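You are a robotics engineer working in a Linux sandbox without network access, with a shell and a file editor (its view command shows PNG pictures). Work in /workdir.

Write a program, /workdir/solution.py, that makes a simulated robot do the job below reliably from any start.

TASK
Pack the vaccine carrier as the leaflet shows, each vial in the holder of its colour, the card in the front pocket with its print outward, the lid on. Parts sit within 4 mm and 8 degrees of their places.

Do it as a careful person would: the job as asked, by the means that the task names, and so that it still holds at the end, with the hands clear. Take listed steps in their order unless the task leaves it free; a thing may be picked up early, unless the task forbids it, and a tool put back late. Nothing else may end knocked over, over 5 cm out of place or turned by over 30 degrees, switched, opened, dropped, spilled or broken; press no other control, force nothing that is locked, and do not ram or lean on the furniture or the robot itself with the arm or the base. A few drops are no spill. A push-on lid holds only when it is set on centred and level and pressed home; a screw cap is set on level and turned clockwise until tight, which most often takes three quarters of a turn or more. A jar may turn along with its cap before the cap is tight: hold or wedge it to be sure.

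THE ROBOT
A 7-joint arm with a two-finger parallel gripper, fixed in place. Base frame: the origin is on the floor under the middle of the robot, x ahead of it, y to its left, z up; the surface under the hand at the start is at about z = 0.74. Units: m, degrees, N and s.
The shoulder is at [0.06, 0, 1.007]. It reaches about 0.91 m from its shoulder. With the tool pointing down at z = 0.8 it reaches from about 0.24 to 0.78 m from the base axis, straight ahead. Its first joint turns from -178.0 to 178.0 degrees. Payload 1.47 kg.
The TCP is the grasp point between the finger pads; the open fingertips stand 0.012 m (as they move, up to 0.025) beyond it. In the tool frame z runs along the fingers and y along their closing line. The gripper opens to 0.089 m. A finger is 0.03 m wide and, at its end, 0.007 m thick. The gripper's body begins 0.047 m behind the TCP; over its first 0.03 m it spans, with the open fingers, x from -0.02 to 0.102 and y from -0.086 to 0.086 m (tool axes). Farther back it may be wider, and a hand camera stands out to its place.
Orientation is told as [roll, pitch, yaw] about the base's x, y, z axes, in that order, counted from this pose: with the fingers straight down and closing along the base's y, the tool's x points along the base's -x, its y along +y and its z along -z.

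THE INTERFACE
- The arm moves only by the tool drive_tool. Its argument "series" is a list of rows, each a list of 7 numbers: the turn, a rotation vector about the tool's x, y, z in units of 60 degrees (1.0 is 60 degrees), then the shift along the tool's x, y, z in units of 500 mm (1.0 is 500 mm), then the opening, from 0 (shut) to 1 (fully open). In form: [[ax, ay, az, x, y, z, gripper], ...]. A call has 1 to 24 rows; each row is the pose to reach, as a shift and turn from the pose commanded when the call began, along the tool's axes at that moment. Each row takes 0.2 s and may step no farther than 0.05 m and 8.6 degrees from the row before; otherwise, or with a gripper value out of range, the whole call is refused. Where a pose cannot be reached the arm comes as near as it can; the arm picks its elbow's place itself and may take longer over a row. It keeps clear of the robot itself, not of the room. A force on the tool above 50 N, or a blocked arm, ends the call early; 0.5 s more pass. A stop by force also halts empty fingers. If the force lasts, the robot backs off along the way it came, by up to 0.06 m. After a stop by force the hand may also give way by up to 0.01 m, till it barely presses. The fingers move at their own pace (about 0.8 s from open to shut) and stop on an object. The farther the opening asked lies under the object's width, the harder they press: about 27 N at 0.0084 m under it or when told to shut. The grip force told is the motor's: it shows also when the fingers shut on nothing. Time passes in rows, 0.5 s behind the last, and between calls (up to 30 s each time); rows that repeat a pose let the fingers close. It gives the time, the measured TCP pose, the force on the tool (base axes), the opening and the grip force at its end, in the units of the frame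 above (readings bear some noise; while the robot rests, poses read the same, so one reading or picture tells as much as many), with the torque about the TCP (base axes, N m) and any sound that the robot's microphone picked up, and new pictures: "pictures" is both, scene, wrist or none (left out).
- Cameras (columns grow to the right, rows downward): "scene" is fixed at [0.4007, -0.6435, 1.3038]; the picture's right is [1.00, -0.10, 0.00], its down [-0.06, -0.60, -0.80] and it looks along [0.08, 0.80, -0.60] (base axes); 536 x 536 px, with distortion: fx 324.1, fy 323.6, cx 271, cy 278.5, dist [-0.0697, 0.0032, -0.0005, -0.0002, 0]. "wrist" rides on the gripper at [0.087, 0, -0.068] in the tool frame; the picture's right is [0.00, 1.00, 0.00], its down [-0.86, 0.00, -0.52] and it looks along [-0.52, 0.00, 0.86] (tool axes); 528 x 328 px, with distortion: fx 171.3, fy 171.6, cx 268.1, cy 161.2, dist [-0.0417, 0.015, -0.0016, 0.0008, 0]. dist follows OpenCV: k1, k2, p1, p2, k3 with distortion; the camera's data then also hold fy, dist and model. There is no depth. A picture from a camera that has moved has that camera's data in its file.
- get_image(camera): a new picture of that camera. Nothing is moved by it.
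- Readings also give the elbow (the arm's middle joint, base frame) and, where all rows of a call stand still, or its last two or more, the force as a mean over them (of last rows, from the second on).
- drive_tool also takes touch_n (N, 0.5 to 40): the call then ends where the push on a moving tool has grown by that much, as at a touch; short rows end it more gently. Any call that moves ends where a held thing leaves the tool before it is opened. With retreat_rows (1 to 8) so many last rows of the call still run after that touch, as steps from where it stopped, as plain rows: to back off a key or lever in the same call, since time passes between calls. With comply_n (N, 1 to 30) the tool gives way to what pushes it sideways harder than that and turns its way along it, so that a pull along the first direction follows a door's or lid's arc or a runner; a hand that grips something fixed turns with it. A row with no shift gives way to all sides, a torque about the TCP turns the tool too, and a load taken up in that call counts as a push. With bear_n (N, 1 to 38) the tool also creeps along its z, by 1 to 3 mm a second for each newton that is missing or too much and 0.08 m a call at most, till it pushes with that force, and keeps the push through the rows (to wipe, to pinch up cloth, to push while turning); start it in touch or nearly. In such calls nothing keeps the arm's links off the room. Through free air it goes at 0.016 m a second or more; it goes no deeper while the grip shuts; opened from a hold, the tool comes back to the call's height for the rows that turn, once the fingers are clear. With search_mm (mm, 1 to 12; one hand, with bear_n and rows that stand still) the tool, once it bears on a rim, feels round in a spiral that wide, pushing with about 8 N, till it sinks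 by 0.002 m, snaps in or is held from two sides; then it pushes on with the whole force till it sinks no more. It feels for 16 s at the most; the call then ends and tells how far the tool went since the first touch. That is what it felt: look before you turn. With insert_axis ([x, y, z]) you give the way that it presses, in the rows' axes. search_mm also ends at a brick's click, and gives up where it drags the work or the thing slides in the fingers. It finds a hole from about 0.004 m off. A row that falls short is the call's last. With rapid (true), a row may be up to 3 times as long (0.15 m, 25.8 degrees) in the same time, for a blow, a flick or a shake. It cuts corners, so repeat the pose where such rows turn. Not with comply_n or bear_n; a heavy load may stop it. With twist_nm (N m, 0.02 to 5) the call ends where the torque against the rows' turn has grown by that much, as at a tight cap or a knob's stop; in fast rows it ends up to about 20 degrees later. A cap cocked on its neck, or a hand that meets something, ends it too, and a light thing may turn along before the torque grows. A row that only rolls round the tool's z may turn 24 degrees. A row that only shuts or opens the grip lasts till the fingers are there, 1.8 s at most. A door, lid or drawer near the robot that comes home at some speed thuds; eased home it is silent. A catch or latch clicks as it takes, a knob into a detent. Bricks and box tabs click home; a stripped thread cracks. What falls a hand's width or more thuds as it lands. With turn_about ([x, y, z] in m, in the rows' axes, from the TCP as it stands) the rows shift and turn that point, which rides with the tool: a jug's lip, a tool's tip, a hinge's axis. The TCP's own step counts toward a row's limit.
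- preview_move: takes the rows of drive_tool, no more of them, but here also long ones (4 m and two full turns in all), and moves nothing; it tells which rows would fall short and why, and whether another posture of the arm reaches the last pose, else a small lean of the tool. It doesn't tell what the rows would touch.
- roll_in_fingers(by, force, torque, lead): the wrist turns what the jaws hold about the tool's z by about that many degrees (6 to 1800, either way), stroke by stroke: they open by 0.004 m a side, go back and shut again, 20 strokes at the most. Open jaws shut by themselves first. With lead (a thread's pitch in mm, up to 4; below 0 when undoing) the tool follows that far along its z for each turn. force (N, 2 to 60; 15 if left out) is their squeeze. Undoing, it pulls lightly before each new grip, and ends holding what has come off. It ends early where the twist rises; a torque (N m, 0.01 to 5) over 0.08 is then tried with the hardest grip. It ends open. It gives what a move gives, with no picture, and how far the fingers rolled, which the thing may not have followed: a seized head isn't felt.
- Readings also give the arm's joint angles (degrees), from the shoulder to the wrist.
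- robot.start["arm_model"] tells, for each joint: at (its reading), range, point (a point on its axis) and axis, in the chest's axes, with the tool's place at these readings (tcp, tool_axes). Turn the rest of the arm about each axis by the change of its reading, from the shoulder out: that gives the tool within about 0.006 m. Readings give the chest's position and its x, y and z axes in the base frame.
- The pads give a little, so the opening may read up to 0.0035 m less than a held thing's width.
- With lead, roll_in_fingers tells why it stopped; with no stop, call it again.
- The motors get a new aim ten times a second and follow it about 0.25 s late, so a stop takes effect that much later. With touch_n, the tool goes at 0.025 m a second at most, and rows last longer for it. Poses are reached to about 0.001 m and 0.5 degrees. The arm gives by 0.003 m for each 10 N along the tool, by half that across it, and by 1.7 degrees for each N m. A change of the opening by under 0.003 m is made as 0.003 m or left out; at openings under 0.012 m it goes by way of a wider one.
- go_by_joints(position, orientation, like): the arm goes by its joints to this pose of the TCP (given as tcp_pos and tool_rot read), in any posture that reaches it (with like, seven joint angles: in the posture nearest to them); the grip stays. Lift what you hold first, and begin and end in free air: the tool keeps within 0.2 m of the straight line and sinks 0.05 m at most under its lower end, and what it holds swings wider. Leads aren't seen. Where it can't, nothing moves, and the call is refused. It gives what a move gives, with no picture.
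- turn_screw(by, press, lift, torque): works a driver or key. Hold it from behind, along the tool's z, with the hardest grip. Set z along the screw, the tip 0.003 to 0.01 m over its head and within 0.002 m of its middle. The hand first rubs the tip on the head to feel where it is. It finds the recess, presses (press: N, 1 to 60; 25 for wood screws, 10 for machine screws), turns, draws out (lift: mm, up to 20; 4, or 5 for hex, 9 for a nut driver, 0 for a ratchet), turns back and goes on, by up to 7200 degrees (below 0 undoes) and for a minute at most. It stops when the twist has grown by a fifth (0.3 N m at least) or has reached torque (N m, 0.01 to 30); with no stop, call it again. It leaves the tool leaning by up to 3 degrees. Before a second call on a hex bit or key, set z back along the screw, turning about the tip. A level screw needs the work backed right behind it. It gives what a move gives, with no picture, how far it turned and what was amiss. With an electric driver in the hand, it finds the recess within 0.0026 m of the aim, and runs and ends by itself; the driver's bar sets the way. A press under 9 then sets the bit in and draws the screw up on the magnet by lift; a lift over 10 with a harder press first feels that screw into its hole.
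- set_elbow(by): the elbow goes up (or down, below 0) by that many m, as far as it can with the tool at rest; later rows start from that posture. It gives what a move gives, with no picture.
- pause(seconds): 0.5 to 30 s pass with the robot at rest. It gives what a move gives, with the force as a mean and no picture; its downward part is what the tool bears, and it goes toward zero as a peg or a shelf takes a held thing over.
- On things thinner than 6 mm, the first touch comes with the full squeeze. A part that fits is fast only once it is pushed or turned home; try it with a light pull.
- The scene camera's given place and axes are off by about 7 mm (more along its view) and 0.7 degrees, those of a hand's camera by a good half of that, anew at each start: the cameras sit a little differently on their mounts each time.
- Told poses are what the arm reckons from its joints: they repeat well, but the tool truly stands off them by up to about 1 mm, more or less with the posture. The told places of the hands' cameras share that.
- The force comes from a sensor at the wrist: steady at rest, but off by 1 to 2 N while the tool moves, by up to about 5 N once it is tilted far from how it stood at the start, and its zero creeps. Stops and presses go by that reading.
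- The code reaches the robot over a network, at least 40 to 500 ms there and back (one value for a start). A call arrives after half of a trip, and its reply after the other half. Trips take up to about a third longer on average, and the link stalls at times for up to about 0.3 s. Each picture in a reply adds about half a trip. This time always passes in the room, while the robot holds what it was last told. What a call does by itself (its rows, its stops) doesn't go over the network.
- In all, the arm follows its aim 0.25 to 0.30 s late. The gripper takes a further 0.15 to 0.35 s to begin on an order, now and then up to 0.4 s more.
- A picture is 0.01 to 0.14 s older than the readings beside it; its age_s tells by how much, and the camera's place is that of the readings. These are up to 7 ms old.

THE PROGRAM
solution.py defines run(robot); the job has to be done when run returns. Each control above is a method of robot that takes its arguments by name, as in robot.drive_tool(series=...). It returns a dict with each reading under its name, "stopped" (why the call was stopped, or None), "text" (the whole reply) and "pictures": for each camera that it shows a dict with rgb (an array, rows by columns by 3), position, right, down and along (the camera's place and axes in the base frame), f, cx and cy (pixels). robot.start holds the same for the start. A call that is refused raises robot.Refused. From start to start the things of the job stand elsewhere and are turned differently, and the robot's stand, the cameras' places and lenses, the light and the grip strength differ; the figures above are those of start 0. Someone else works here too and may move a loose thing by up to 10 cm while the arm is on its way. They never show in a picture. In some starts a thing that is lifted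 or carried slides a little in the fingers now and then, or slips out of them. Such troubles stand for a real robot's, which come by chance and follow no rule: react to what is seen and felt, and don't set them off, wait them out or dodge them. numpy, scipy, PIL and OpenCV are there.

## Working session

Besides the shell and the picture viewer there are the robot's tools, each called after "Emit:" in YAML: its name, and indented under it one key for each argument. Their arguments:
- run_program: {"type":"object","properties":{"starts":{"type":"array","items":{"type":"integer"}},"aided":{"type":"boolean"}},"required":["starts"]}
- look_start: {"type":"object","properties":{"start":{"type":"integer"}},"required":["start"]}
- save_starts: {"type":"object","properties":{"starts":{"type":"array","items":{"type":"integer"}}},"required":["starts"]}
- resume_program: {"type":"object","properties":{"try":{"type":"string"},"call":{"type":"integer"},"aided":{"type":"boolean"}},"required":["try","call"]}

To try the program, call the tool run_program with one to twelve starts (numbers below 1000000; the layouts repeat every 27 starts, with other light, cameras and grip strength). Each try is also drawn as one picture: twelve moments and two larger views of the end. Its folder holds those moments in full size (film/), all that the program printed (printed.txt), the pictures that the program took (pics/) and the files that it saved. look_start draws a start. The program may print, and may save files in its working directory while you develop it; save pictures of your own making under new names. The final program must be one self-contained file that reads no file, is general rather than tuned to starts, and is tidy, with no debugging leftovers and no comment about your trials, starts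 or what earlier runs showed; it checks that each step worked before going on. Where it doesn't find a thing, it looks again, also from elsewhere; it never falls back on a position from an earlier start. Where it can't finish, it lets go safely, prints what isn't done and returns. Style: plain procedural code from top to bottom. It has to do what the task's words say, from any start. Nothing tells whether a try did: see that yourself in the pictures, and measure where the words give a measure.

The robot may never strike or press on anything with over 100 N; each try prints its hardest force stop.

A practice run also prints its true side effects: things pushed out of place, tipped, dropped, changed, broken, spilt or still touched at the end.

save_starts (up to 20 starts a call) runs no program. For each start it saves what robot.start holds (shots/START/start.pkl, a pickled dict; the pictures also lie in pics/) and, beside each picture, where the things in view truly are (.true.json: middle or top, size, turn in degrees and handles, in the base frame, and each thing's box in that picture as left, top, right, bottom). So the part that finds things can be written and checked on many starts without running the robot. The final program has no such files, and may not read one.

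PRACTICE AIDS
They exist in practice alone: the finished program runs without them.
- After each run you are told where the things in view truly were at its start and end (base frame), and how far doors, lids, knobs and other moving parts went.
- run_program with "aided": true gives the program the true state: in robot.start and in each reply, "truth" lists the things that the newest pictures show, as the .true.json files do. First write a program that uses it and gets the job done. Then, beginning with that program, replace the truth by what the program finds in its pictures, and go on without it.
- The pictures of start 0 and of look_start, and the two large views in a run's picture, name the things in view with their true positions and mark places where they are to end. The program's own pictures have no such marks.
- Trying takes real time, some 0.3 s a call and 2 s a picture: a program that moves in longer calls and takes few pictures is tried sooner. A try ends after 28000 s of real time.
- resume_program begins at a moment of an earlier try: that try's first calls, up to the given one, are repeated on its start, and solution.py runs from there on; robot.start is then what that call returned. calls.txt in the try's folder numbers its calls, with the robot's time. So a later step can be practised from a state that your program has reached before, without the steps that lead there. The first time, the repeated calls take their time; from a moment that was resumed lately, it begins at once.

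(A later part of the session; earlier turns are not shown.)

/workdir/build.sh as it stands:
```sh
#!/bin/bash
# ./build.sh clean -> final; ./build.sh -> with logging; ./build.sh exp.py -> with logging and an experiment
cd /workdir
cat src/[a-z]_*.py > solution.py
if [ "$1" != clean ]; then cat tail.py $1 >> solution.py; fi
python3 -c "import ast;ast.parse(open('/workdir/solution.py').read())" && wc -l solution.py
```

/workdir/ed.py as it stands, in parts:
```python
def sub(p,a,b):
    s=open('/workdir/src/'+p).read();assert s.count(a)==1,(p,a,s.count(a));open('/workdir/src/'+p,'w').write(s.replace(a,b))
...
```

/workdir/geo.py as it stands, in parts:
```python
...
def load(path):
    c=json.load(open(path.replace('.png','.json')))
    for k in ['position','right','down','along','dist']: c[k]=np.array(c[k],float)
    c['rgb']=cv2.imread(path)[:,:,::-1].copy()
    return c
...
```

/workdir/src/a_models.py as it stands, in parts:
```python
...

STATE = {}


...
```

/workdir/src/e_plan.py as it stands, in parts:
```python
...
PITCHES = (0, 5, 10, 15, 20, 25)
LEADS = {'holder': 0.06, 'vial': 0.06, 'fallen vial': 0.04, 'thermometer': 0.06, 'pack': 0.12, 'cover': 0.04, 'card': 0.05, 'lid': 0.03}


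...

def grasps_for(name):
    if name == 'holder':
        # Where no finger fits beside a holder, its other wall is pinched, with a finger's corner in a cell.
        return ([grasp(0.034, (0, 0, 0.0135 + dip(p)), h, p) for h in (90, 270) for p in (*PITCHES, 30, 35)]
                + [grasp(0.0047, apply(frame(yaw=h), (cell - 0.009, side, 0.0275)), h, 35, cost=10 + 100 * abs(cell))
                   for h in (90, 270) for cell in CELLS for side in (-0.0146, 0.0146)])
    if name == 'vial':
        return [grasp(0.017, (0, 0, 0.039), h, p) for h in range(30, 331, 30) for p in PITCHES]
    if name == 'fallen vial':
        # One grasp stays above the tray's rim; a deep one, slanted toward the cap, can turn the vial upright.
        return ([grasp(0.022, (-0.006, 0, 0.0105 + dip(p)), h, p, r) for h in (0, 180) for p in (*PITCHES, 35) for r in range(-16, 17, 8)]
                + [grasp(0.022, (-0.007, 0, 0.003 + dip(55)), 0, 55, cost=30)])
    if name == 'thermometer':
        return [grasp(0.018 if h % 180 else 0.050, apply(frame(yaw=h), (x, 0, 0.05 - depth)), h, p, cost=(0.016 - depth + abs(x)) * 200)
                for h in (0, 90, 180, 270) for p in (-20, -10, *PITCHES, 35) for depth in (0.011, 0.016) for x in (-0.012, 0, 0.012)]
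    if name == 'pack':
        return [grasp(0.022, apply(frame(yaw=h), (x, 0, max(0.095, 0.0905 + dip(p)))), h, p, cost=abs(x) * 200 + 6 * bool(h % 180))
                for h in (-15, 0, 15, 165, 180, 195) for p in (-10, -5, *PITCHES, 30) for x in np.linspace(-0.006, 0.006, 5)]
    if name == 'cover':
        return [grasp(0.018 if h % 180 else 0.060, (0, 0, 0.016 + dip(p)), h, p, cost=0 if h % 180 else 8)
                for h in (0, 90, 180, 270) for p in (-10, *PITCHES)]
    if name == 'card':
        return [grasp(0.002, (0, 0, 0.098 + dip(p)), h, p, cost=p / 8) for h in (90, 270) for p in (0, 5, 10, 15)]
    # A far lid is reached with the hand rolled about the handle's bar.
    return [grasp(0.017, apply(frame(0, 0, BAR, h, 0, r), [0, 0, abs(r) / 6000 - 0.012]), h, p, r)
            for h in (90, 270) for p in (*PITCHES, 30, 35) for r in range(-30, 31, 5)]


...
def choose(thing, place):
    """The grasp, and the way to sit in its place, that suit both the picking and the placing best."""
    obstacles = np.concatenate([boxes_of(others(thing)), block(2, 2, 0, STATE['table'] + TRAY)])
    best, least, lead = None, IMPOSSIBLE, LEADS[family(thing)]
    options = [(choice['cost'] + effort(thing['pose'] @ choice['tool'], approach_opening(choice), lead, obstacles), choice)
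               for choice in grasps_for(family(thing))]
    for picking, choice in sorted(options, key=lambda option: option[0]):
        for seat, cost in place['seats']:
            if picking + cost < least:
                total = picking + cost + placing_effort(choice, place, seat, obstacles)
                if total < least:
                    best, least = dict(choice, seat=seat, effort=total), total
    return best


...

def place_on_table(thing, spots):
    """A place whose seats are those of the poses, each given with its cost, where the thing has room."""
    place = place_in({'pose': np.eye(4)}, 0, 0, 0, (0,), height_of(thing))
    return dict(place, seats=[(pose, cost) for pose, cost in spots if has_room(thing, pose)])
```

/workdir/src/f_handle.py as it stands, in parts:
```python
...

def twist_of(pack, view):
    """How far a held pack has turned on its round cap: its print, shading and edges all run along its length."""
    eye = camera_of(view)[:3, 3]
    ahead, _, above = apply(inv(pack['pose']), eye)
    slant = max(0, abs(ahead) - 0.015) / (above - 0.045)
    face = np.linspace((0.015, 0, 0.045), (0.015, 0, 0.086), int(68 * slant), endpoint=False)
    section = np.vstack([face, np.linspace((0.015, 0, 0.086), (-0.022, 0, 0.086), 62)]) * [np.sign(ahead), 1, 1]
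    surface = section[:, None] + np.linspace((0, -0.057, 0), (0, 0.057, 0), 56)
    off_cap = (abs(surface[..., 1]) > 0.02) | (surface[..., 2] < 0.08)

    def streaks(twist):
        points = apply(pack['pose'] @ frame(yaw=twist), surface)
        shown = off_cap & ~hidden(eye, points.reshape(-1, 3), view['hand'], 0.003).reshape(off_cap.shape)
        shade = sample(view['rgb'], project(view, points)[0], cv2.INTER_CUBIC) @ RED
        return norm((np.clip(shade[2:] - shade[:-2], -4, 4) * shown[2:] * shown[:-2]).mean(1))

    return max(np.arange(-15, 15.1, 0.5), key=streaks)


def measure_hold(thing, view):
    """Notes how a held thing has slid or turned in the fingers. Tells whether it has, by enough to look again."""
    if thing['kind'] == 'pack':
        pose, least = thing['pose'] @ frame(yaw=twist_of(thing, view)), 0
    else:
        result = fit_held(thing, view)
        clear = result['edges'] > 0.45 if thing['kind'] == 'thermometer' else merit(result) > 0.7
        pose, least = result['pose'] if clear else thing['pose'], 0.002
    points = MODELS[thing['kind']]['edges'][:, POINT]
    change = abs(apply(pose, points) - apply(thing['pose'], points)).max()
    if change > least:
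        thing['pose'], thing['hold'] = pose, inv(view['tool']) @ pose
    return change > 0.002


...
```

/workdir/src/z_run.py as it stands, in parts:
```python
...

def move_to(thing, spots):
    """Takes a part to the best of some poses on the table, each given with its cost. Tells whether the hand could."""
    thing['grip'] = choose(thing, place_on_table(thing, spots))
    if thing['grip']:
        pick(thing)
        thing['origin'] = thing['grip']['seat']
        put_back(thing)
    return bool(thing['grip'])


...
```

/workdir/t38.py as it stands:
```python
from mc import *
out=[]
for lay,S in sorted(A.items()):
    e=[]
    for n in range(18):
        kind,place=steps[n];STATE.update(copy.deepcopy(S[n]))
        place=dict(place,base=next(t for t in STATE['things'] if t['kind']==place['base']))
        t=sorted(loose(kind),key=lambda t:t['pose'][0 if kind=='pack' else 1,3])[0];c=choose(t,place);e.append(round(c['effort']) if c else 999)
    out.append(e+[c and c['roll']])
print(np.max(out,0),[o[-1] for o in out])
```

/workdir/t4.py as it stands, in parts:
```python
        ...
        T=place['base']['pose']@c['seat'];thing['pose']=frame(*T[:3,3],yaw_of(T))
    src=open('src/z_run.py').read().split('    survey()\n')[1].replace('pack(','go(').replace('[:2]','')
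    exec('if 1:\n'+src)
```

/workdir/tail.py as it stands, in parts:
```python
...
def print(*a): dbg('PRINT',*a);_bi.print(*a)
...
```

Emit:
run_program:
  starts: [3098,3015,3068,3084,3080,3092,3083,3010,3087,3023,1058,3065]
  aided: true

```text
start 3098: the program ran to its end; ended at 972 s after 487 calls; force stops 0; side effects: none; picture: runs/055_start3098/film.png
truly, at the start (base frame, m): vaccine carrier middle [0.675, 0.156, 0.814], turned -91.0 degrees; coolant pack middle [0.572, -0.085, 0.799], turned -90.0 degrees; coolant pack middle [0.634, -0.085, 0.799], turned -90.0 degrees; coolant pack middle [0.696, -0.085, 0.799], turned -90.0 degrees; coolant pack middle [0.758, -0.085, 0.799], turned -90.0 degrees; green vial holder middle [0.585, 0.544, 0.758], turned -88.0 degrees; green-capped vial middle [0.528, 0.595, 0.767], turned -118.0 degrees; green-capped vial middle [0.531, 0.484, 0.767], turned -93.0 degrees; green-capped vial middle [0.532, 0.447, 0.767], turned -68.0 degrees; green-capped vial middle [0.535, 0.373, 0.767], turned -43.0 degrees; orange vial holder middle [0.589, 0.388, 0.758], turned -88.0 degrees; orange-capped vial middle [0.529, 0.558, 0.767], turned -118.0 degrees; orange-capped vial middle [0.53, 0.521, 0.767], turned -93.0 degrees; orange-capped vial middle [0.534, 0.41, 0.767], turned -68.0 degrees; orange-capped vial middle [0.536, 0.336, 0.767], turned -43.0 degrees; carrier thermometer middle [0.508, -0.114, 0.765], turned -97.0 degrees
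truly, at the end (base frame, m): vaccine carrier middle [0.675, 0.156, 0.814], turned -91.0 degrees; record card middle [0.551, 0.159, 0.848], turned -91.0 degrees; carrier lid middle [0.678, 0.155, 0.911], turned -92.0 degrees
The carrier is packed.
END cpu 22 time 972.1 calls 486 pics 94

start 3015: the program ran to its end; ended at 989 s after 485 calls; force stops 0; side effects: none; picture: runs/055_start3015/film.png
truly, at the start (base frame, m): vaccine carrier middle [0.664, 0.099, 0.814], turned -88.0 degrees; coolant pack middle [0.522, -0.135, 0.799], turned -90.0 degrees; coolant pack middle [0.584, -0.135, 0.799], turned -90.0 degrees; coolant pack middle [0.646, -0.135, 0.799], turned -90.0 degrees; coolant pack middle [0.708, -0.135, 0.799], turned -90.0 degrees; green vial holder middle [0.539, 0.506, 0.758], turned -90.0 degrees; green-capped vial middle [0.484, 0.558, 0.767], turned -120.0 degrees; green-capped vial middle [0.485, 0.447, 0.767], turned -95.0 degrees; green-capped vial middle [0.485, 0.41, 0.767], turned -70.0 degrees; green-capped vial middle [0.485, 0.336, 0.767], turned -45.0 degrees; orange vial holder middle [0.54, 0.35, 0.758], turned -90.0 degrees; orange-capped vial middle [0.484, 0.521, 0.767], turned -120.0 degrees; orange-capped vial middle [0.485, 0.484, 0.767], turned -95.0 degrees; orange-capped vial middle [0.485, 0.373, 0.767], turned -70.0 degrees; orange-capped vial middle [0.485, 0.299, 0.767], turned -45.0 degrees; carrier thermometer middle [0.516, -0.24, 0.769], turned 102.0 degrees
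truly, at the end (base frame, m): vaccine carrier middle [0.664, 0.099, 0.814], turned -88.0 degrees; record card middle [0.539, 0.095, 0.848], turned -88.0 degrees; carrier lid middle [0.667, 0.099, 0.911], turned -89.0 degrees
The carrier is packed.
END cpu 22 time 988.9 calls 485 pics 93

start 3068: the program ran to its end; ended at 1404 s after 705 calls; force stops 0; side effects: none; picture: runs/055_start3068/film.png
truly, at the start (base frame, m): vaccine carrier middle [0.6, 0.096, 0.814], turned -88.0 degrees; coolant pack middle [0.472, -0.135, 0.799], turned -90.0 degrees; coolant pack middle [0.534, -0.135, 0.799], turned -90.0 degrees; coolant pack middle [0.596, -0.135, 0.799], turned -90.0 degrees; coolant pack middle [0.658, -0.135, 0.799], turned -90.0 degrees; green vial holder middle [0.483, 0.483, 0.758], turned -92.0 degrees; green-capped vial middle [0.43, 0.537, 0.767], turned -122.0 degrees; green-capped vial middle [0.426, 0.426, 0.767], turned -97.0 degrees; green-capped vial middle [0.425, 0.389, 0.767], turned -72.0 degrees; green-capped vial middle [0.422, 0.316, 0.767], turned -47.0 degrees; orange vial holder middle [0.477, 0.327, 0.758], turned -92.0 degrees; orange-capped vial middle [0.429, 0.5, 0.767], turned -122.0 degrees; orange-capped vial middle [0.427, 0.463, 0.767], turned -97.0 degrees; orange-capped vial middle [0.423, 0.353, 0.767], turned -72.0 degrees; orange-capped vial middle [0.42, 0.279, 0.767], turned -47.0 degrees; carrier thermometer middle [0.504, -0.241, 0.769], turned -164.0 degrees
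truly, at the end (base frame, m): vaccine carrier middle [0.6, 0.096, 0.814], turned -88.0 degrees; coolant pack middle [0.472, -0.135, 0.799], turned -90.0 degrees; coolant pack middle [0.534, -0.135, 0.799], turned -90.0 degrees; coolant pack middle [0.596, -0.135, 0.799], turned -90.0 degrees; coolant pack middle [0.658, -0.135, 0.799], turned -90.0 degrees; green vial holder middle [0.569, 0.096, 0.799], turned -88.0 degrees; green-capped vial middle [0.569, 0.111, 0.812], turned -90.0 degrees; green-capped vial middle [0.57, 0.081, 0.812], turned 109.0 degrees; green-capped vial middle [0.523, 0.06, 0.785], turned -67.0 degrees; green-capped vial middle [0.571, 0.049, 0.812], turned -13.0 degrees; orange vial holder middle [0.639, 0.099, 0.799], turned -88.0 degrees; orange-capped vial middle [0.637, 0.146, 0.812], turned 150.0 degrees; orange-capped vial middle [0.638, 0.114, 0.812], turned -97.0 degrees; orange-capped vial middle [0.64, 0.083, 0.812], turned 107.0 degrees; orange-capped vial middle [0.641, 0.053, 0.812], turned -135.0 degrees; carrier thermometer middle [0.504, -0.241, 0.769], turned -164.0 degrees
Setback: the green vial slipped out of the fingers.
Setback: no green vial is to be seen.
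Setback: no green vial is to be seen.
Setback: no green vial is to be seen.
Setback: no green vial is to be seen.
Setback: no green vial is to be seen.
Setback: no green vial is to be seen.
Setback: no green vial is to be seen.
Not done: green vial, thermometer, pack, pack, pack, pack, cover, card, lid.
END cpu 36 time 1404.1 calls 704 pics 200

start 3084: the program ran to its end; ended at 944 s after 482 calls; force stops 0; side effects: none; picture: runs/055_start3084/film.png
truly, at the start (base frame, m): vaccine carrier middle [0.607, 0.241, 0.814], turned -91.0 degrees; coolant pack middle [0.472, 0.015, 0.799], turned -90.0 degrees; coolant pack middle [0.534, 0.015, 0.799], turned -90.0 degrees; coolant pack middle [0.596, 0.015, 0.799], turned -90.0 degrees; coolant pack middle [0.658, 0.015, 0.799], turned -90.0 degrees; green vial holder middle [0.482, 0.638, 0.758], turned -90.0 degrees; green-capped vial middle [0.427, 0.69, 0.767], turned -120.0 degrees; green-capped vial middle [0.427, 0.579, 0.767], turned -95.0 degrees; green-capped vial middle [0.427, 0.542, 0.767], turned -70.0 degrees; green-capped vial middle [0.427, 0.468, 0.767], turned -45.0 degrees; orange vial holder middle [0.482, 0.482, 0.758], turned -90.0 degrees; orange-capped vial middle [0.427, 0.653, 0.767], turned -120.0 degrees; orange-capped vial middle [0.427, 0.616, 0.767], turned -95.0 degrees; orange-capped vial middle [0.427, 0.505, 0.767], turned -70.0 degrees; orange-capped vial middle [0.427, 0.431, 0.767], turned -45.0 degrees; carrier thermometer middle [0.524, -0.107, 0.769], turned 77.0 degrees
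truly, at the end (base frame, m): vaccine carrier middle [0.607, 0.241, 0.814], turned -91.0 degrees; record card middle [0.483, 0.244, 0.848], turned -91.0 degrees; carrier lid middle [0.609, 0.241, 0.911], turned -92.0 degrees; coolant tray middle [0.565, -0.065, 0.757], turned -90.0 degrees
The carrier is packed.
END cpu 22 time 944.4 calls 481 pics 93

start 3080: the program ran to its end; ended at 995 s after 483 calls; force stops 0; side effects: none; picture: runs/055_start3080/film.png
truly, at the start (base frame, m): vaccine carrier middle [0.524, 0.049, 0.814], turned -87.0 degrees; coolant pack middle [0.422, -0.185, 0.799], turned -90.0 degrees; coolant pack middle [0.484, -0.185, 0.799], turned -90.0 degrees; coolant pack middle [0.546, -0.185, 0.799], turned -90.0 degrees; coolant pack middle [0.608, -0.185, 0.799], turned -90.0 degrees; green vial holder middle [0.444, 0.436, 0.758], turned -92.0 degrees; green-capped vial middle [0.39, 0.49, 0.767], turned -122.0 degrees; green-capped vial middle [0.387, 0.379, 0.767], turned -97.0 degrees; green-capped vial middle [0.386, 0.342, 0.767], turned -72.0 degrees; green-capped vial middle [0.384, 0.268, 0.767], turned -47.0 degrees; orange vial holder middle [0.439, 0.281, 0.758], turned -92.0 degrees; orange-capped vial middle [0.389, 0.453, 0.767], turned -122.0 degrees; orange-capped vial middle [0.388, 0.416, 0.767], turned -97.0 degrees; orange-capped vial middle [0.385, 0.305, 0.767], turned -72.0 degrees; orange-capped vial middle [0.383, 0.231, 0.767], turned -47.0 degrees; carrier thermometer middle [0.412, -0.3, 0.769], turned 35.0 degrees
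truly, at the end (base frame, m): vaccine carrier middle [0.525, 0.049, 0.814], turned -87.0 degrees; record card middle [0.401, 0.042, 0.848], turned -87.0 degrees; carrier lid middle [0.527, 0.049, 0.911], turned -87.0 degrees; vial tray middle [0.415, 0.359, 0.746], turned -92.0 degrees
The carrier is packed.
END cpu 22 time 995.1 calls 483 pics 92

start 3092: the program ran to its end; ended at 1202 s after 533 calls; force stops 0; side effects: none; picture: runs/055_start3092/film.png
truly, at the start (base frame, m): vaccine carrier middle [0.605, 0.1, 0.814], turned -90.0 degrees; coolant pack middle [0.472, -0.135, 0.799], turned -90.0 degrees; coolant pack middle [0.534, -0.135, 0.799], turned -90.0 degrees; coolant pack middle [0.596, -0.135, 0.799], turned -90.0 degrees; coolant pack middle [0.658, -0.135, 0.799], turned -90.0 degrees; green vial holder middle [0.487, 0.5, 0.758], turned -92.0 degrees; green-capped vial middle [0.43, 0.443, 0.767], turned -97.0 degrees; green-capped vial middle [0.429, 0.406, 0.767], turned -72.0 degrees; green-capped vial middle [0.426, 0.332, 0.767], turned -47.0 degrees; orange vial holder middle [0.482, 0.344, 0.758], turned -92.0 degrees; orange-capped vial middle [0.433, 0.517, 0.767], turned -122.0 degrees; orange-capped vial middle [0.432, 0.48, 0.767], turned -97.0 degrees; orange-capped vial middle [0.428, 0.369, 0.767], turned -72.0 degrees; orange-capped vial middle [0.425, 0.295, 0.767], turned -47.0 degrees; carrier thermometer middle [0.514, -0.275, 0.769], turned 69.0 degrees; foam cover middle [0.62, -0.295, 0.76], turned -90.0 degrees
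truly, at the end (base frame, m): vaccine carrier middle [0.605, 0.1, 0.814], turned -90.0 degrees; record card middle [0.48, 0.1, 0.848], turned -90.0 degrees; carrier lid middle [0.609, 0.1, 0.911], turned -90.0 degrees
Setback: the pack slipped out of the fingers.
Setback: the pack slipped out of the fingers.
The carrier is packed.
END cpu 26 time 1201.8 calls 533 pics 106

start 3083: the program ran to its end; ended at 1058 s after 477 calls; force stops 0; side effects: none; picture: runs/055_start3083/film.png
truly, at the start (base frame, m): vaccine carrier middle [0.655, 0.05, 0.814], turned -90.0 degrees; coolant pack middle [0.522, -0.185, 0.799], turned -90.0 degrees; coolant pack middle [0.584, -0.185, 0.799], turned -90.0 degrees; coolant pack middle [0.646, -0.185, 0.799], turned -90.0 degrees; coolant pack middle [0.708, -0.185, 0.799], turned -90.0 degrees; green vial holder middle [0.541, 0.457, 0.758], turned -94.0 degrees; green-capped vial middle [0.49, 0.513, 0.767], turned -124.0 degrees; green-capped vial middle [0.482, 0.403, 0.767], turned -99.0 degrees; green-capped vial middle [0.48, 0.366, 0.767], turned -74.0 degrees; green-capped vial middle [0.474, 0.292, 0.767], turned -49.0 degrees; orange vial holder middle [0.53, 0.302, 0.758], turned -94.0 degrees; orange-capped vial middle [0.487, 0.476, 0.767], turned -124.0 degrees; orange-capped vial middle [0.485, 0.439, 0.767], turned -99.0 degrees; orange-capped vial middle [0.477, 0.329, 0.767], turned -74.0 degrees; orange-capped vial middle [0.472, 0.255, 0.767], turned -49.0 degrees; carrier thermometer middle [0.448, -0.068, 0.765], turned -85.0 degrees
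truly, at the end (base frame, m): vaccine carrier middle [0.656, 0.05, 0.814], turned -90.0 degrees; record card middle [0.531, 0.049, 0.848], turned -90.0 degrees; carrier lid middle [0.658, 0.049, 0.911], turned -90.0 degrees
The carrier is packed.
END cpu 23 time 1058.2 calls 477 pics 92

start 3010: the program ran to its end; ended at 994 s after 479 calls; force stops 0; side effects: none; picture: runs/055_start3010/film.png
truly, at the start (base frame, m): vaccine carrier middle [0.603, 0.094, 0.814], turned -88.0 degrees; coolant pack middle [0.472, -0.135, 0.799], turned -90.0 degrees; coolant pack middle [0.534, -0.135, 0.799], turned -90.0 degrees; coolant pack middle [0.596, -0.135, 0.799], turned -90.0 degrees; coolant pack middle [0.658, -0.135, 0.799], turned -90.0 degrees; green vial holder middle [0.482, 0.488, 0.758], turned -90.0 degrees; green-capped vial middle [0.427, 0.54, 0.767], turned -120.0 degrees; green-capped vial middle [0.427, 0.429, 0.767], turned -95.0 degrees; green-capped vial middle [0.427, 0.392, 0.767], turned -70.0 degrees; green-capped vial middle [0.427, 0.318, 0.767], turned -45.0 degrees; orange vial holder middle [0.482, 0.332, 0.758], turned -90.0 degrees; orange-capped vial middle [0.427, 0.503, 0.767], turned -120.0 degrees; orange-capped vial middle [0.427, 0.466, 0.767], turned -95.0 degrees; orange-capped vial middle [0.427, 0.355, 0.767], turned -70.0 degrees; orange-capped vial middle [0.427, 0.281, 0.767], turned -45.0 degrees; carrier thermometer middle [0.505, -0.243, 0.769], turned -47.0 degrees
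truly, at the end (base frame, m): vaccine carrier middle [0.603, 0.094, 0.814], turned -88.0 degrees; record card middle [0.478, 0.091, 0.848], turned -88.0 degrees; carrier lid middle [0.605, 0.095, 0.911], turned -88.0 degrees
The carrier is packed.
END cpu 24 time 994.4 calls 479 pics 93

start 3087: the program ran to its end; ended at 1078 s after 486 calls; force stops 0; side effects: none; picture: runs/055_start3087/film.png
truly, at the start (base frame, m): vaccine carrier middle [0.678, 0.049, 0.814], turned -87.0 degrees; coolant pack middle [0.572, -0.185, 0.799], turned -90.0 degrees; coolant pack middle [0.634, -0.185, 0.799], turned -90.0 degrees; coolant pack middle [0.696, -0.185, 0.799], turned -90.0 degrees; coolant pack middle [0.758, -0.185, 0.799], turned -90.0 degrees; green vial holder middle [0.584, 0.437, 0.758], turned -92.0 degrees; green-capped vial middle [0.531, 0.491, 0.767], turned -122.0 degrees; green-capped vial middle [0.527, 0.38, 0.767], turned -97.0 degrees; green-capped vial middle [0.526, 0.343, 0.767], turned -72.0 degrees; green-capped vial middle [0.523, 0.269, 0.767], turned -47.0 degrees; orange vial holder middle [0.579, 0.281, 0.758], turned -92.0 degrees; orange-capped vial middle [0.53, 0.454, 0.767], turned -122.0 degrees; orange-capped vial middle [0.529, 0.417, 0.767], turned -97.0 degrees; orange-capped vial middle [0.525, 0.306, 0.767], turned -72.0 degrees; orange-capped vial middle [0.522, 0.232, 0.767], turned -47.0 degrees; carrier thermometer middle [0.613, -0.305, 0.769], turned -90.0 degrees
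truly, at the end (base frame, m): vaccine carrier middle [0.678, 0.049, 0.814], turned -87.0 degrees; record card middle [0.553, 0.043, 0.848], turned -87.0 degrees; carrier lid middle [0.681, 0.048, 0.911], turned 93.0 degrees
The carrier is packed.
END cpu 22 time 1078.1 calls 486 pics 93

start 3023: the program ran to its end; ended at 1058 s after 492 calls; force stops 0; side effects: none; picture: runs/055_start3023/film.png
truly, at the start (base frame, m): vaccine carrier middle [0.721, 0.1, 0.814], turned -90.0 degrees; coolant pack middle [0.572, -0.135, 0.799], turned -90.0 degrees; coolant pack middle [0.634, -0.135, 0.799], turned -90.0 degrees; coolant pack middle [0.696, -0.135, 0.799], turned -90.0 degrees; coolant pack middle [0.758, -0.135, 0.799], turned -90.0 degrees; green vial holder middle [0.589, 0.523, 0.758], turned -94.0 degrees; green-capped vial middle [0.538, 0.578, 0.767], turned -124.0 degrees; green-capped vial middle [0.531, 0.467, 0.767], turned -99.0 degrees; green-capped vial middle [0.528, 0.431, 0.767], turned -74.0 degrees; green-capped vial middle [0.523, 0.357, 0.767], turned -49.0 degrees; orange vial holder middle [0.579, 0.367, 0.758], turned -94.0 degrees; orange-capped vial middle [0.535, 0.541, 0.767], turned -124.0 degrees; orange-capped vial middle [0.533, 0.504, 0.767], turned -99.0 degrees; orange-capped vial middle [0.526, 0.394, 0.767], turned -74.0 degrees; orange-capped vial middle [0.521, 0.32, 0.767], turned -49.0 degrees; carrier thermometer middle [0.5, -0.266, 0.765], turned -41.0 degrees
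truly, at the end (base frame, m): vaccine carrier middle [0.721, 0.1, 0.814], turned -90.0 degrees; record card middle [0.596, 0.098, 0.848], turned -90.0 degrees; carrier lid middle [0.724, 0.099, 0.911], turned -90.0 degrees
The carrier is packed.
END cpu 22 time 1058.0 calls 492 pics 96

start 1058: the program ran to its end; ended at 944 s after 481 calls; force stops 0; side effects: none; picture: runs/055_start1058/film.png
truly, at the start (base frame, m): vaccine carrier middle [0.655, 0.05, 0.814], turned -90.0 degrees; coolant pack middle [0.522, -0.185, 0.799], turned -90.0 degrees; coolant pack middle [0.584, -0.185, 0.799], turned -90.0 degrees; coolant pack middle [0.646, -0.185, 0.799], turned -90.0 degrees; coolant pack middle [0.708, -0.185, 0.799], turned -90.0 degrees; green vial holder middle [0.541, 0.457, 0.758], turned -94.0 degrees; green-capped vial middle [0.49, 0.513, 0.767], turned -124.0 degrees; green-capped vial middle [0.482, 0.403, 0.767], turned -99.0 degrees; green-capped vial middle [0.48, 0.366, 0.767], turned -74.0 degrees; green-capped vial middle [0.474, 0.292, 0.767], turned -49.0 degrees; orange vial holder middle [0.53, 0.302, 0.758], turned -94.0 degrees; orange-capped vial middle [0.487, 0.476, 0.767], turned -124.0 degrees; orange-capped vial middle [0.485, 0.439, 0.767], turned -99.0 degrees; orange-capped vial middle [0.477, 0.329, 0.767], turned -74.0 degrees; orange-capped vial middle [0.472, 0.255, 0.767], turned -49.0 degrees; carrier thermometer middle [0.448, -0.068, 0.765], turned -85.0 degrees
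truly, at the end (base frame, m): vaccine carrier middle [0.656, 0.05, 0.814], turned -90.0 degrees; record card middle [0.531, 0.051, 0.848], turned -90.0 degrees; carrier lid middle [0.659, 0.05, 0.911], turned -90.0 degrees
The carrier is packed.
END cpu 22 time 944.1 calls 481 pics 92

start 3065: the program ran to its end; ended at 1036 s after 480 calls; force stops 0; side effects: none; picture: runs/055_start3065/film.png
truly, at the start (base frame, m): vaccine carrier middle [0.605, 0.1, 0.814], turned -90.0 degrees; coolant pack middle [0.472, -0.135, 0.799], turned -90.0 degrees; coolant pack middle [0.534, -0.135, 0.799], turned -90.0 degrees; coolant pack middle [0.596, -0.135, 0.799], turned -90.0 degrees; coolant pack middle [0.658, -0.135, 0.799], turned -90.0 degrees; green vial holder middle [0.487, 0.5, 0.758], turned -92.0 degrees; green-capped vial middle [0.434, 0.554, 0.767], turned -122.0 degrees; green-capped vial middle [0.43, 0.443, 0.767], turned -97.0 degrees; green-capped vial middle [0.429, 0.406, 0.767], turned -72.0 degrees; green-capped vial middle [0.426, 0.332, 0.767], turned -47.0 degrees; orange vial holder middle [0.482, 0.344, 0.758], turned -92.0 degrees; orange-capped vial middle [0.433, 0.517, 0.767], turned -122.0 degrees; orange-capped vial middle [0.432, 0.48, 0.767], turned -97.0 degrees; orange-capped vial middle [0.428, 0.369, 0.767], turned -72.0 degrees; orange-capped vial middle [0.425, 0.295, 0.767], turned -47.0 degrees; carrier thermometer middle [0.514, -0.275, 0.769], turned 69.0 degrees
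truly, at the end (base frame, m): vaccine carrier middle [0.605, 0.1, 0.814], turned -90.0 degrees; record card middle [0.48, 0.1, 0.848], turned -90.0 degrees; carrier lid middle [0.608, 0.1, 0.911], turned -90.0 degrees
The carrier is packed.
END cpu 23 time 1035.7 calls 480 pics 93
```

```bash
cd /workdir && grep -n -B16 -A5 "slipped out" runs/055_start3068/dbg.txt | cut -c1-210; python3 - <<'E'
import pickle
D=pickle.load(open('/workdir/runs/055_start3068/log.pkl','rb'))
for i,l in enumerate(D['log']):
    for t in l['truth'] or []:
        if 'capped' in t['name'] and abs(t['centre'][2]-.785)<.003: print(i,t);raise SystemExit
E
```

```text
181-  drive 195 {'touch_n': 3.5} t 383.0 stop  err 0.0008 [0.5703, 0.0466, 0.86] F [-0.7, 0.2, -0.4] w 0.0176 
182-  drive 196 {'touch_n': 3.5} t 386.0 stop stopped in row 12: the force on the tool changed by as much  err 0.0049 [0.5689, 0.0469, 0.8513] F [-0.5, 0.1, 0.7] w 0.0176 
183-LOWERED green vial True (0, 0) depth -0.2 [-0.5, 0.1, 0.7] (-0.0010 -0.0466 0.0038 y30.2 t0.1)
184-LOOK 43 pack_next/seated call 200 [0.57, 0.047, 0.938, 242.3, 4.8, -0.1] q [-26, 9, 31, 113, 0, 57, -57]
185-  fit track_carrier carrier [43] (0.6049 0.0958 0.7394 y2.1 t0.0) e1.00 c1.00 n71 d [0.3, -0.2, -0.0] [0.0, 0.0, -0.0]
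186-  fit seated green vial [43] (0.5713 0.0483 0.7889 y2.2 t0.4) e0.90 c1.00 n29 d [0.3, -0.5, 1.4] [-0.4, 0.1, 0.0]
187-SEATED green vial True true-wanted [-0.0, 0.2, 1.0] tilt 0
188-PLAN green vial effort 1.1 [0.423, 0.386, 0.807, 240.0, 10.0, 0.0] [0.57, 0.084, 0.851, 92.176, 10.0, 0.0]
189-LOOK 44 pick/watch call 203 [0.397, 0.343, 0.928, 240.3, 10.3, 0.1] q [-5, -3, 50, 129, 7, 43, -21]
190-  fit refit green vial [44] (0.4258 0.3896 0.7432 y0.0 t0.0) e0.86 c1.00 n36 d [0.5, -0.5, -0.3] [0.0, 0.0, 0.0]
191-LOOK 45 pack_next/pick call 208 [0.423, 0.386, 0.842, 240.2, 10.1, 0.1] q [2, 21, 45, 122, -22, 34, 1]
192-  fit pick green vial [45] (0.4255 0.3900 0.7431 y0.0 t0.0) e0.91 c1.00 n47 d [-0.3, 0.4, -0.1] [0.0, 0.0, 0.0]
193-  fit refit green vial [44, 45] (0.4256 0.3899 0.7430 y0.0 t0.0) e0.89 c1.00 n83 d [-0.2, 0.3, -0.2] [0.0, 0.0, 0.0]
194-  drive 210 {'touch_n': 4} t 408.1 stop  err 0.0007 [0.4237, 0.3858, 0.8071] F [-0.8, 0.4, 0.6] w 0.0304 
195-PICKED green vial 0.0176 27.7 [-0.3, 0.2, -0.2]
196-  drive 213 {} t 419.2 stop stopped in row 24: the held thing left the tool; the command err 0.0008 [0.5679, 0.0887, 0.9755] F [-0.7, 0.4, 0.0] w 0.0048 
197:PRINT Setback: the green vial slipped out of the fingers.
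198-LOOK 46 fallen_in/seated call 214 [0.568, 0.089, 0.976, 94.2, 10.0, 0.3] q [-18, 12, 35, 103, -18, 70, 109]
199-  fit track_carrier carrier [46] (0.6046 0.0954 0.7394 y2.1 t0.0) e1.00 c1.00 n97 d [-0.3, -0.4, 0.0] [0.0, 0.0, -0.0]
200-  fit seated green vial [46] (0.5684 0.0815 0.7884 y2.2 t0.7) e0.26 c0.89 n27 d [-1.1, 2.2, 0.9] [-0.7, -0.1, 0.0]
201-LOOK 47 fallen_in/seated/watch call 217 [0.551, 0.135, 0.922, 109.2, 10.1, 0.0] q [-16, 12, 37, 112, -20, 60, 103]
202-  fit track_carrier carrier [47] (0.6043 0.0958 0.7393 y2.1 t0.0) e0.98 c1.00 n64 d [-0.3, 0.5, -0.1] [0.0, 0.0, -0.0]
46 {'name': 'green-capped vial', 'centre': [0.523, 0.06, 0.785], 'size': [0.022, 0.022, 0.047], 'yaw': -67.0, 'tilt': 150, 'foot_top_z': [0.757, 0.813]}
```

```bash
cd /workdir && rm -rf src_bak_055 && cp -r src src_bak_055 && ./build.sh clean && (python3 -m pyflakes solution.py 2>&1 | head -5); python3 - <<'E'
import ast,re,collections,builtins
s=open('/workdir/solution.py').read();t=ast.parse(s)
loads=collections.Counter(n.id for n in ast.walk(t) if isinstance(n,ast.Name) and isinstance(n.ctx,ast.Load))
top=[n.name for n in t.body if isinstance(n,ast.FunctionDef)]+[m.id for n in t.body if isinstance(n,ast.Assign) for g in n.targets for m in ast.walk(g) if isinstance(m,ast.Name)]
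print('unused top',[n for n in top if not loads[n]],'dups',[n for n,c in collections.Counter(top).items() if c>1])
for f in t.body:
    if isinstance(f,ast.FunctionDef):
        L={n.id for n in ast.walk(f) if isinstance(n,ast.Name) and isinstance(n.ctx,ast.Load)}
        S={n.id for n in ast.walk(f) if isinstance(n,ast.Name) and isinstance(n.ctx,ast.Store)}|{a.arg for a in ast.walk(f) if isinstance(a,ast.arg)}|{g.name for g in ast.walk(f) if isinstance(g,ast.FunctionDef) and g is not f}
        if S-L-{'_'}: print(f.name,'unused',S-L-{'_'})
        if L-S-set(top)-set(dir(builtins))-{'np','cv2','inv','norm','Rotation'}: print(f.name,'undefined',L-S-set(top)-set(dir(builtins)))
        if S&set(top): print(f.name,'shadows',S&set(top))
print('long',[(i+1,len(l)) for i,l in enumerate(s.split('\n')) if len(l)>130])
print(re.findall(r'.*(?:truth|open\(|pickle|dbg|trial|debug|earlier|print\().*',s))
E
```

```text
1373 solution.py
python3.13: No module named pyflakes
unused top ['run'] dups []
ring shadows {'rise'}
card_model shadows {'rise'}
steepest shadows {'rise'}
trace shadows {'rise'}
place_on_table shadows {'spots'}
twist_of shadows {'pack'}
move_to shadows {'spots'}
persist undefined {'setback'}
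long [(857, 136), (881, 138), (884, 136), (885, 133), (887, 131)]
["            print('The arm cannot change its posture from here and keeps it for now.')", "            print(f'Setback: {setback}.')", "    print('Not done: ' + ', '.join(kind for kind, _ in steps) + '.' if steps else 'The carrier is packed.')"]
```

```bash
cd /workdir && sed -i -E 's/\brise\(/go_up(/g' src/c_motion.py src/f_handle.py src/z_run.py && python3 - <<'E'
from ed import *
import re
sub('e_plan.py',"""LEADS = {'holder': 0.06, 'vial': 0.06, 'fallen vial': 0.04, 'thermometer': 0.06, 'pack': 0.12, 'cover': 0.04, 'card': 0.05, 'lid': 0.03}
""","""# How far each sort of part has to go straight up when it is picked.
LEADS = {'holder': 0.06, 'vial': 0.06, 'fallen vial': 0.04, 'thermometer': 0.06, 'pack': 0.12, 'cover': 0.04,
         'card': 0.05, 'lid': 0.03}
""")
sub('e_plan.py',"""h, p, r) for h in (0, 180) for p in (*PITCHES, 35) for r in range(-16, 17, 8)]""","""h, p, r)
                 for h in (0, 180) for p in (*PITCHES, 35) for r in range(-16, 17, 8)]""")
sub('e_plan.py',"""h, p, cost=(0.016 - depth + abs(x)) * 200)
                for h in (0, 90, 180, 270) for p in (-20, -10, *PITCHES, 35) for depth in (0.011, 0.016) for x in (-0.012, 0, 0.012)]""","""h, p,
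                      cost=(0.016 - depth + abs(x)) * 200)
                for h in (0, 90, 180, 270) for p in (-20, -10, *PITCHES, 35)
                for depth in (0.011, 0.016) for x in (-0.012, 0, 0.012)]""")
sub('e_plan.py',"""h, p, cost=abs(x) * 200 + 6 * bool(h % 180))""","""h, p,
                      cost=abs(x) * 200 + 6 * bool(h % 180))""")
sub('e_plan.py',"def place_on_table(thing, spots):","def place_on_table(thing, poses):")
sub('e_plan.py',"for pose, cost in spots if","for pose, cost in poses if")
sub('e_plan.py','''def grasps_for(name):
''','''def grasps_for(name):
    """The ways to hold a sort of part, over headings h, pitches p and rolls r."""
''')
sub('z_run.py',"def move_to(thing, spots):","def move_to(thing, poses):")
sub('z_run.py',"place_on_table(thing, spots))","place_on_table(thing, poses))")
s=open('src/f_handle.py').read();a=s.index('def twist_of');b=s.index('def measure_hold')
s=s[:a]+s[a:b].replace("twist_of(pack,","twist_of(thing,").replace("pack['pose']","thing['pose']")+s[b:];open('src/f_handle.py','w').write(s)
sub('a_models.py',"STATE = {}\n","# What is known so far: the robot, its last reply and the things that have been seen.\nSTATE = {}\n")
E
grep -n "rise" src/[c-z]*.py; diff -r src_bak_055 src | grep -c '^>' ; ./build.sh clean && python3 t38.py | tail -5; md5sum solution.py
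```

```text
src/e_plan.py:63:    """How awkward a tool pose is: tight, stretched or twisted. lift is how far it must rise straight."""
27
1381 solution.py
[ 8 11  3  4  4  6  1  2  1  3  7  2 10  4  2  3  3 11 20] [0, 0, 0, 15, 0, 0, 0, 0, 0, 5, 10, 20, 0, 0, 0, 0, 20, 0, 0, 10, 20, 0, 0, 15, 0, 0, 15]
c7932f02359813caf12b0f05e193b8a3  solution.py
```

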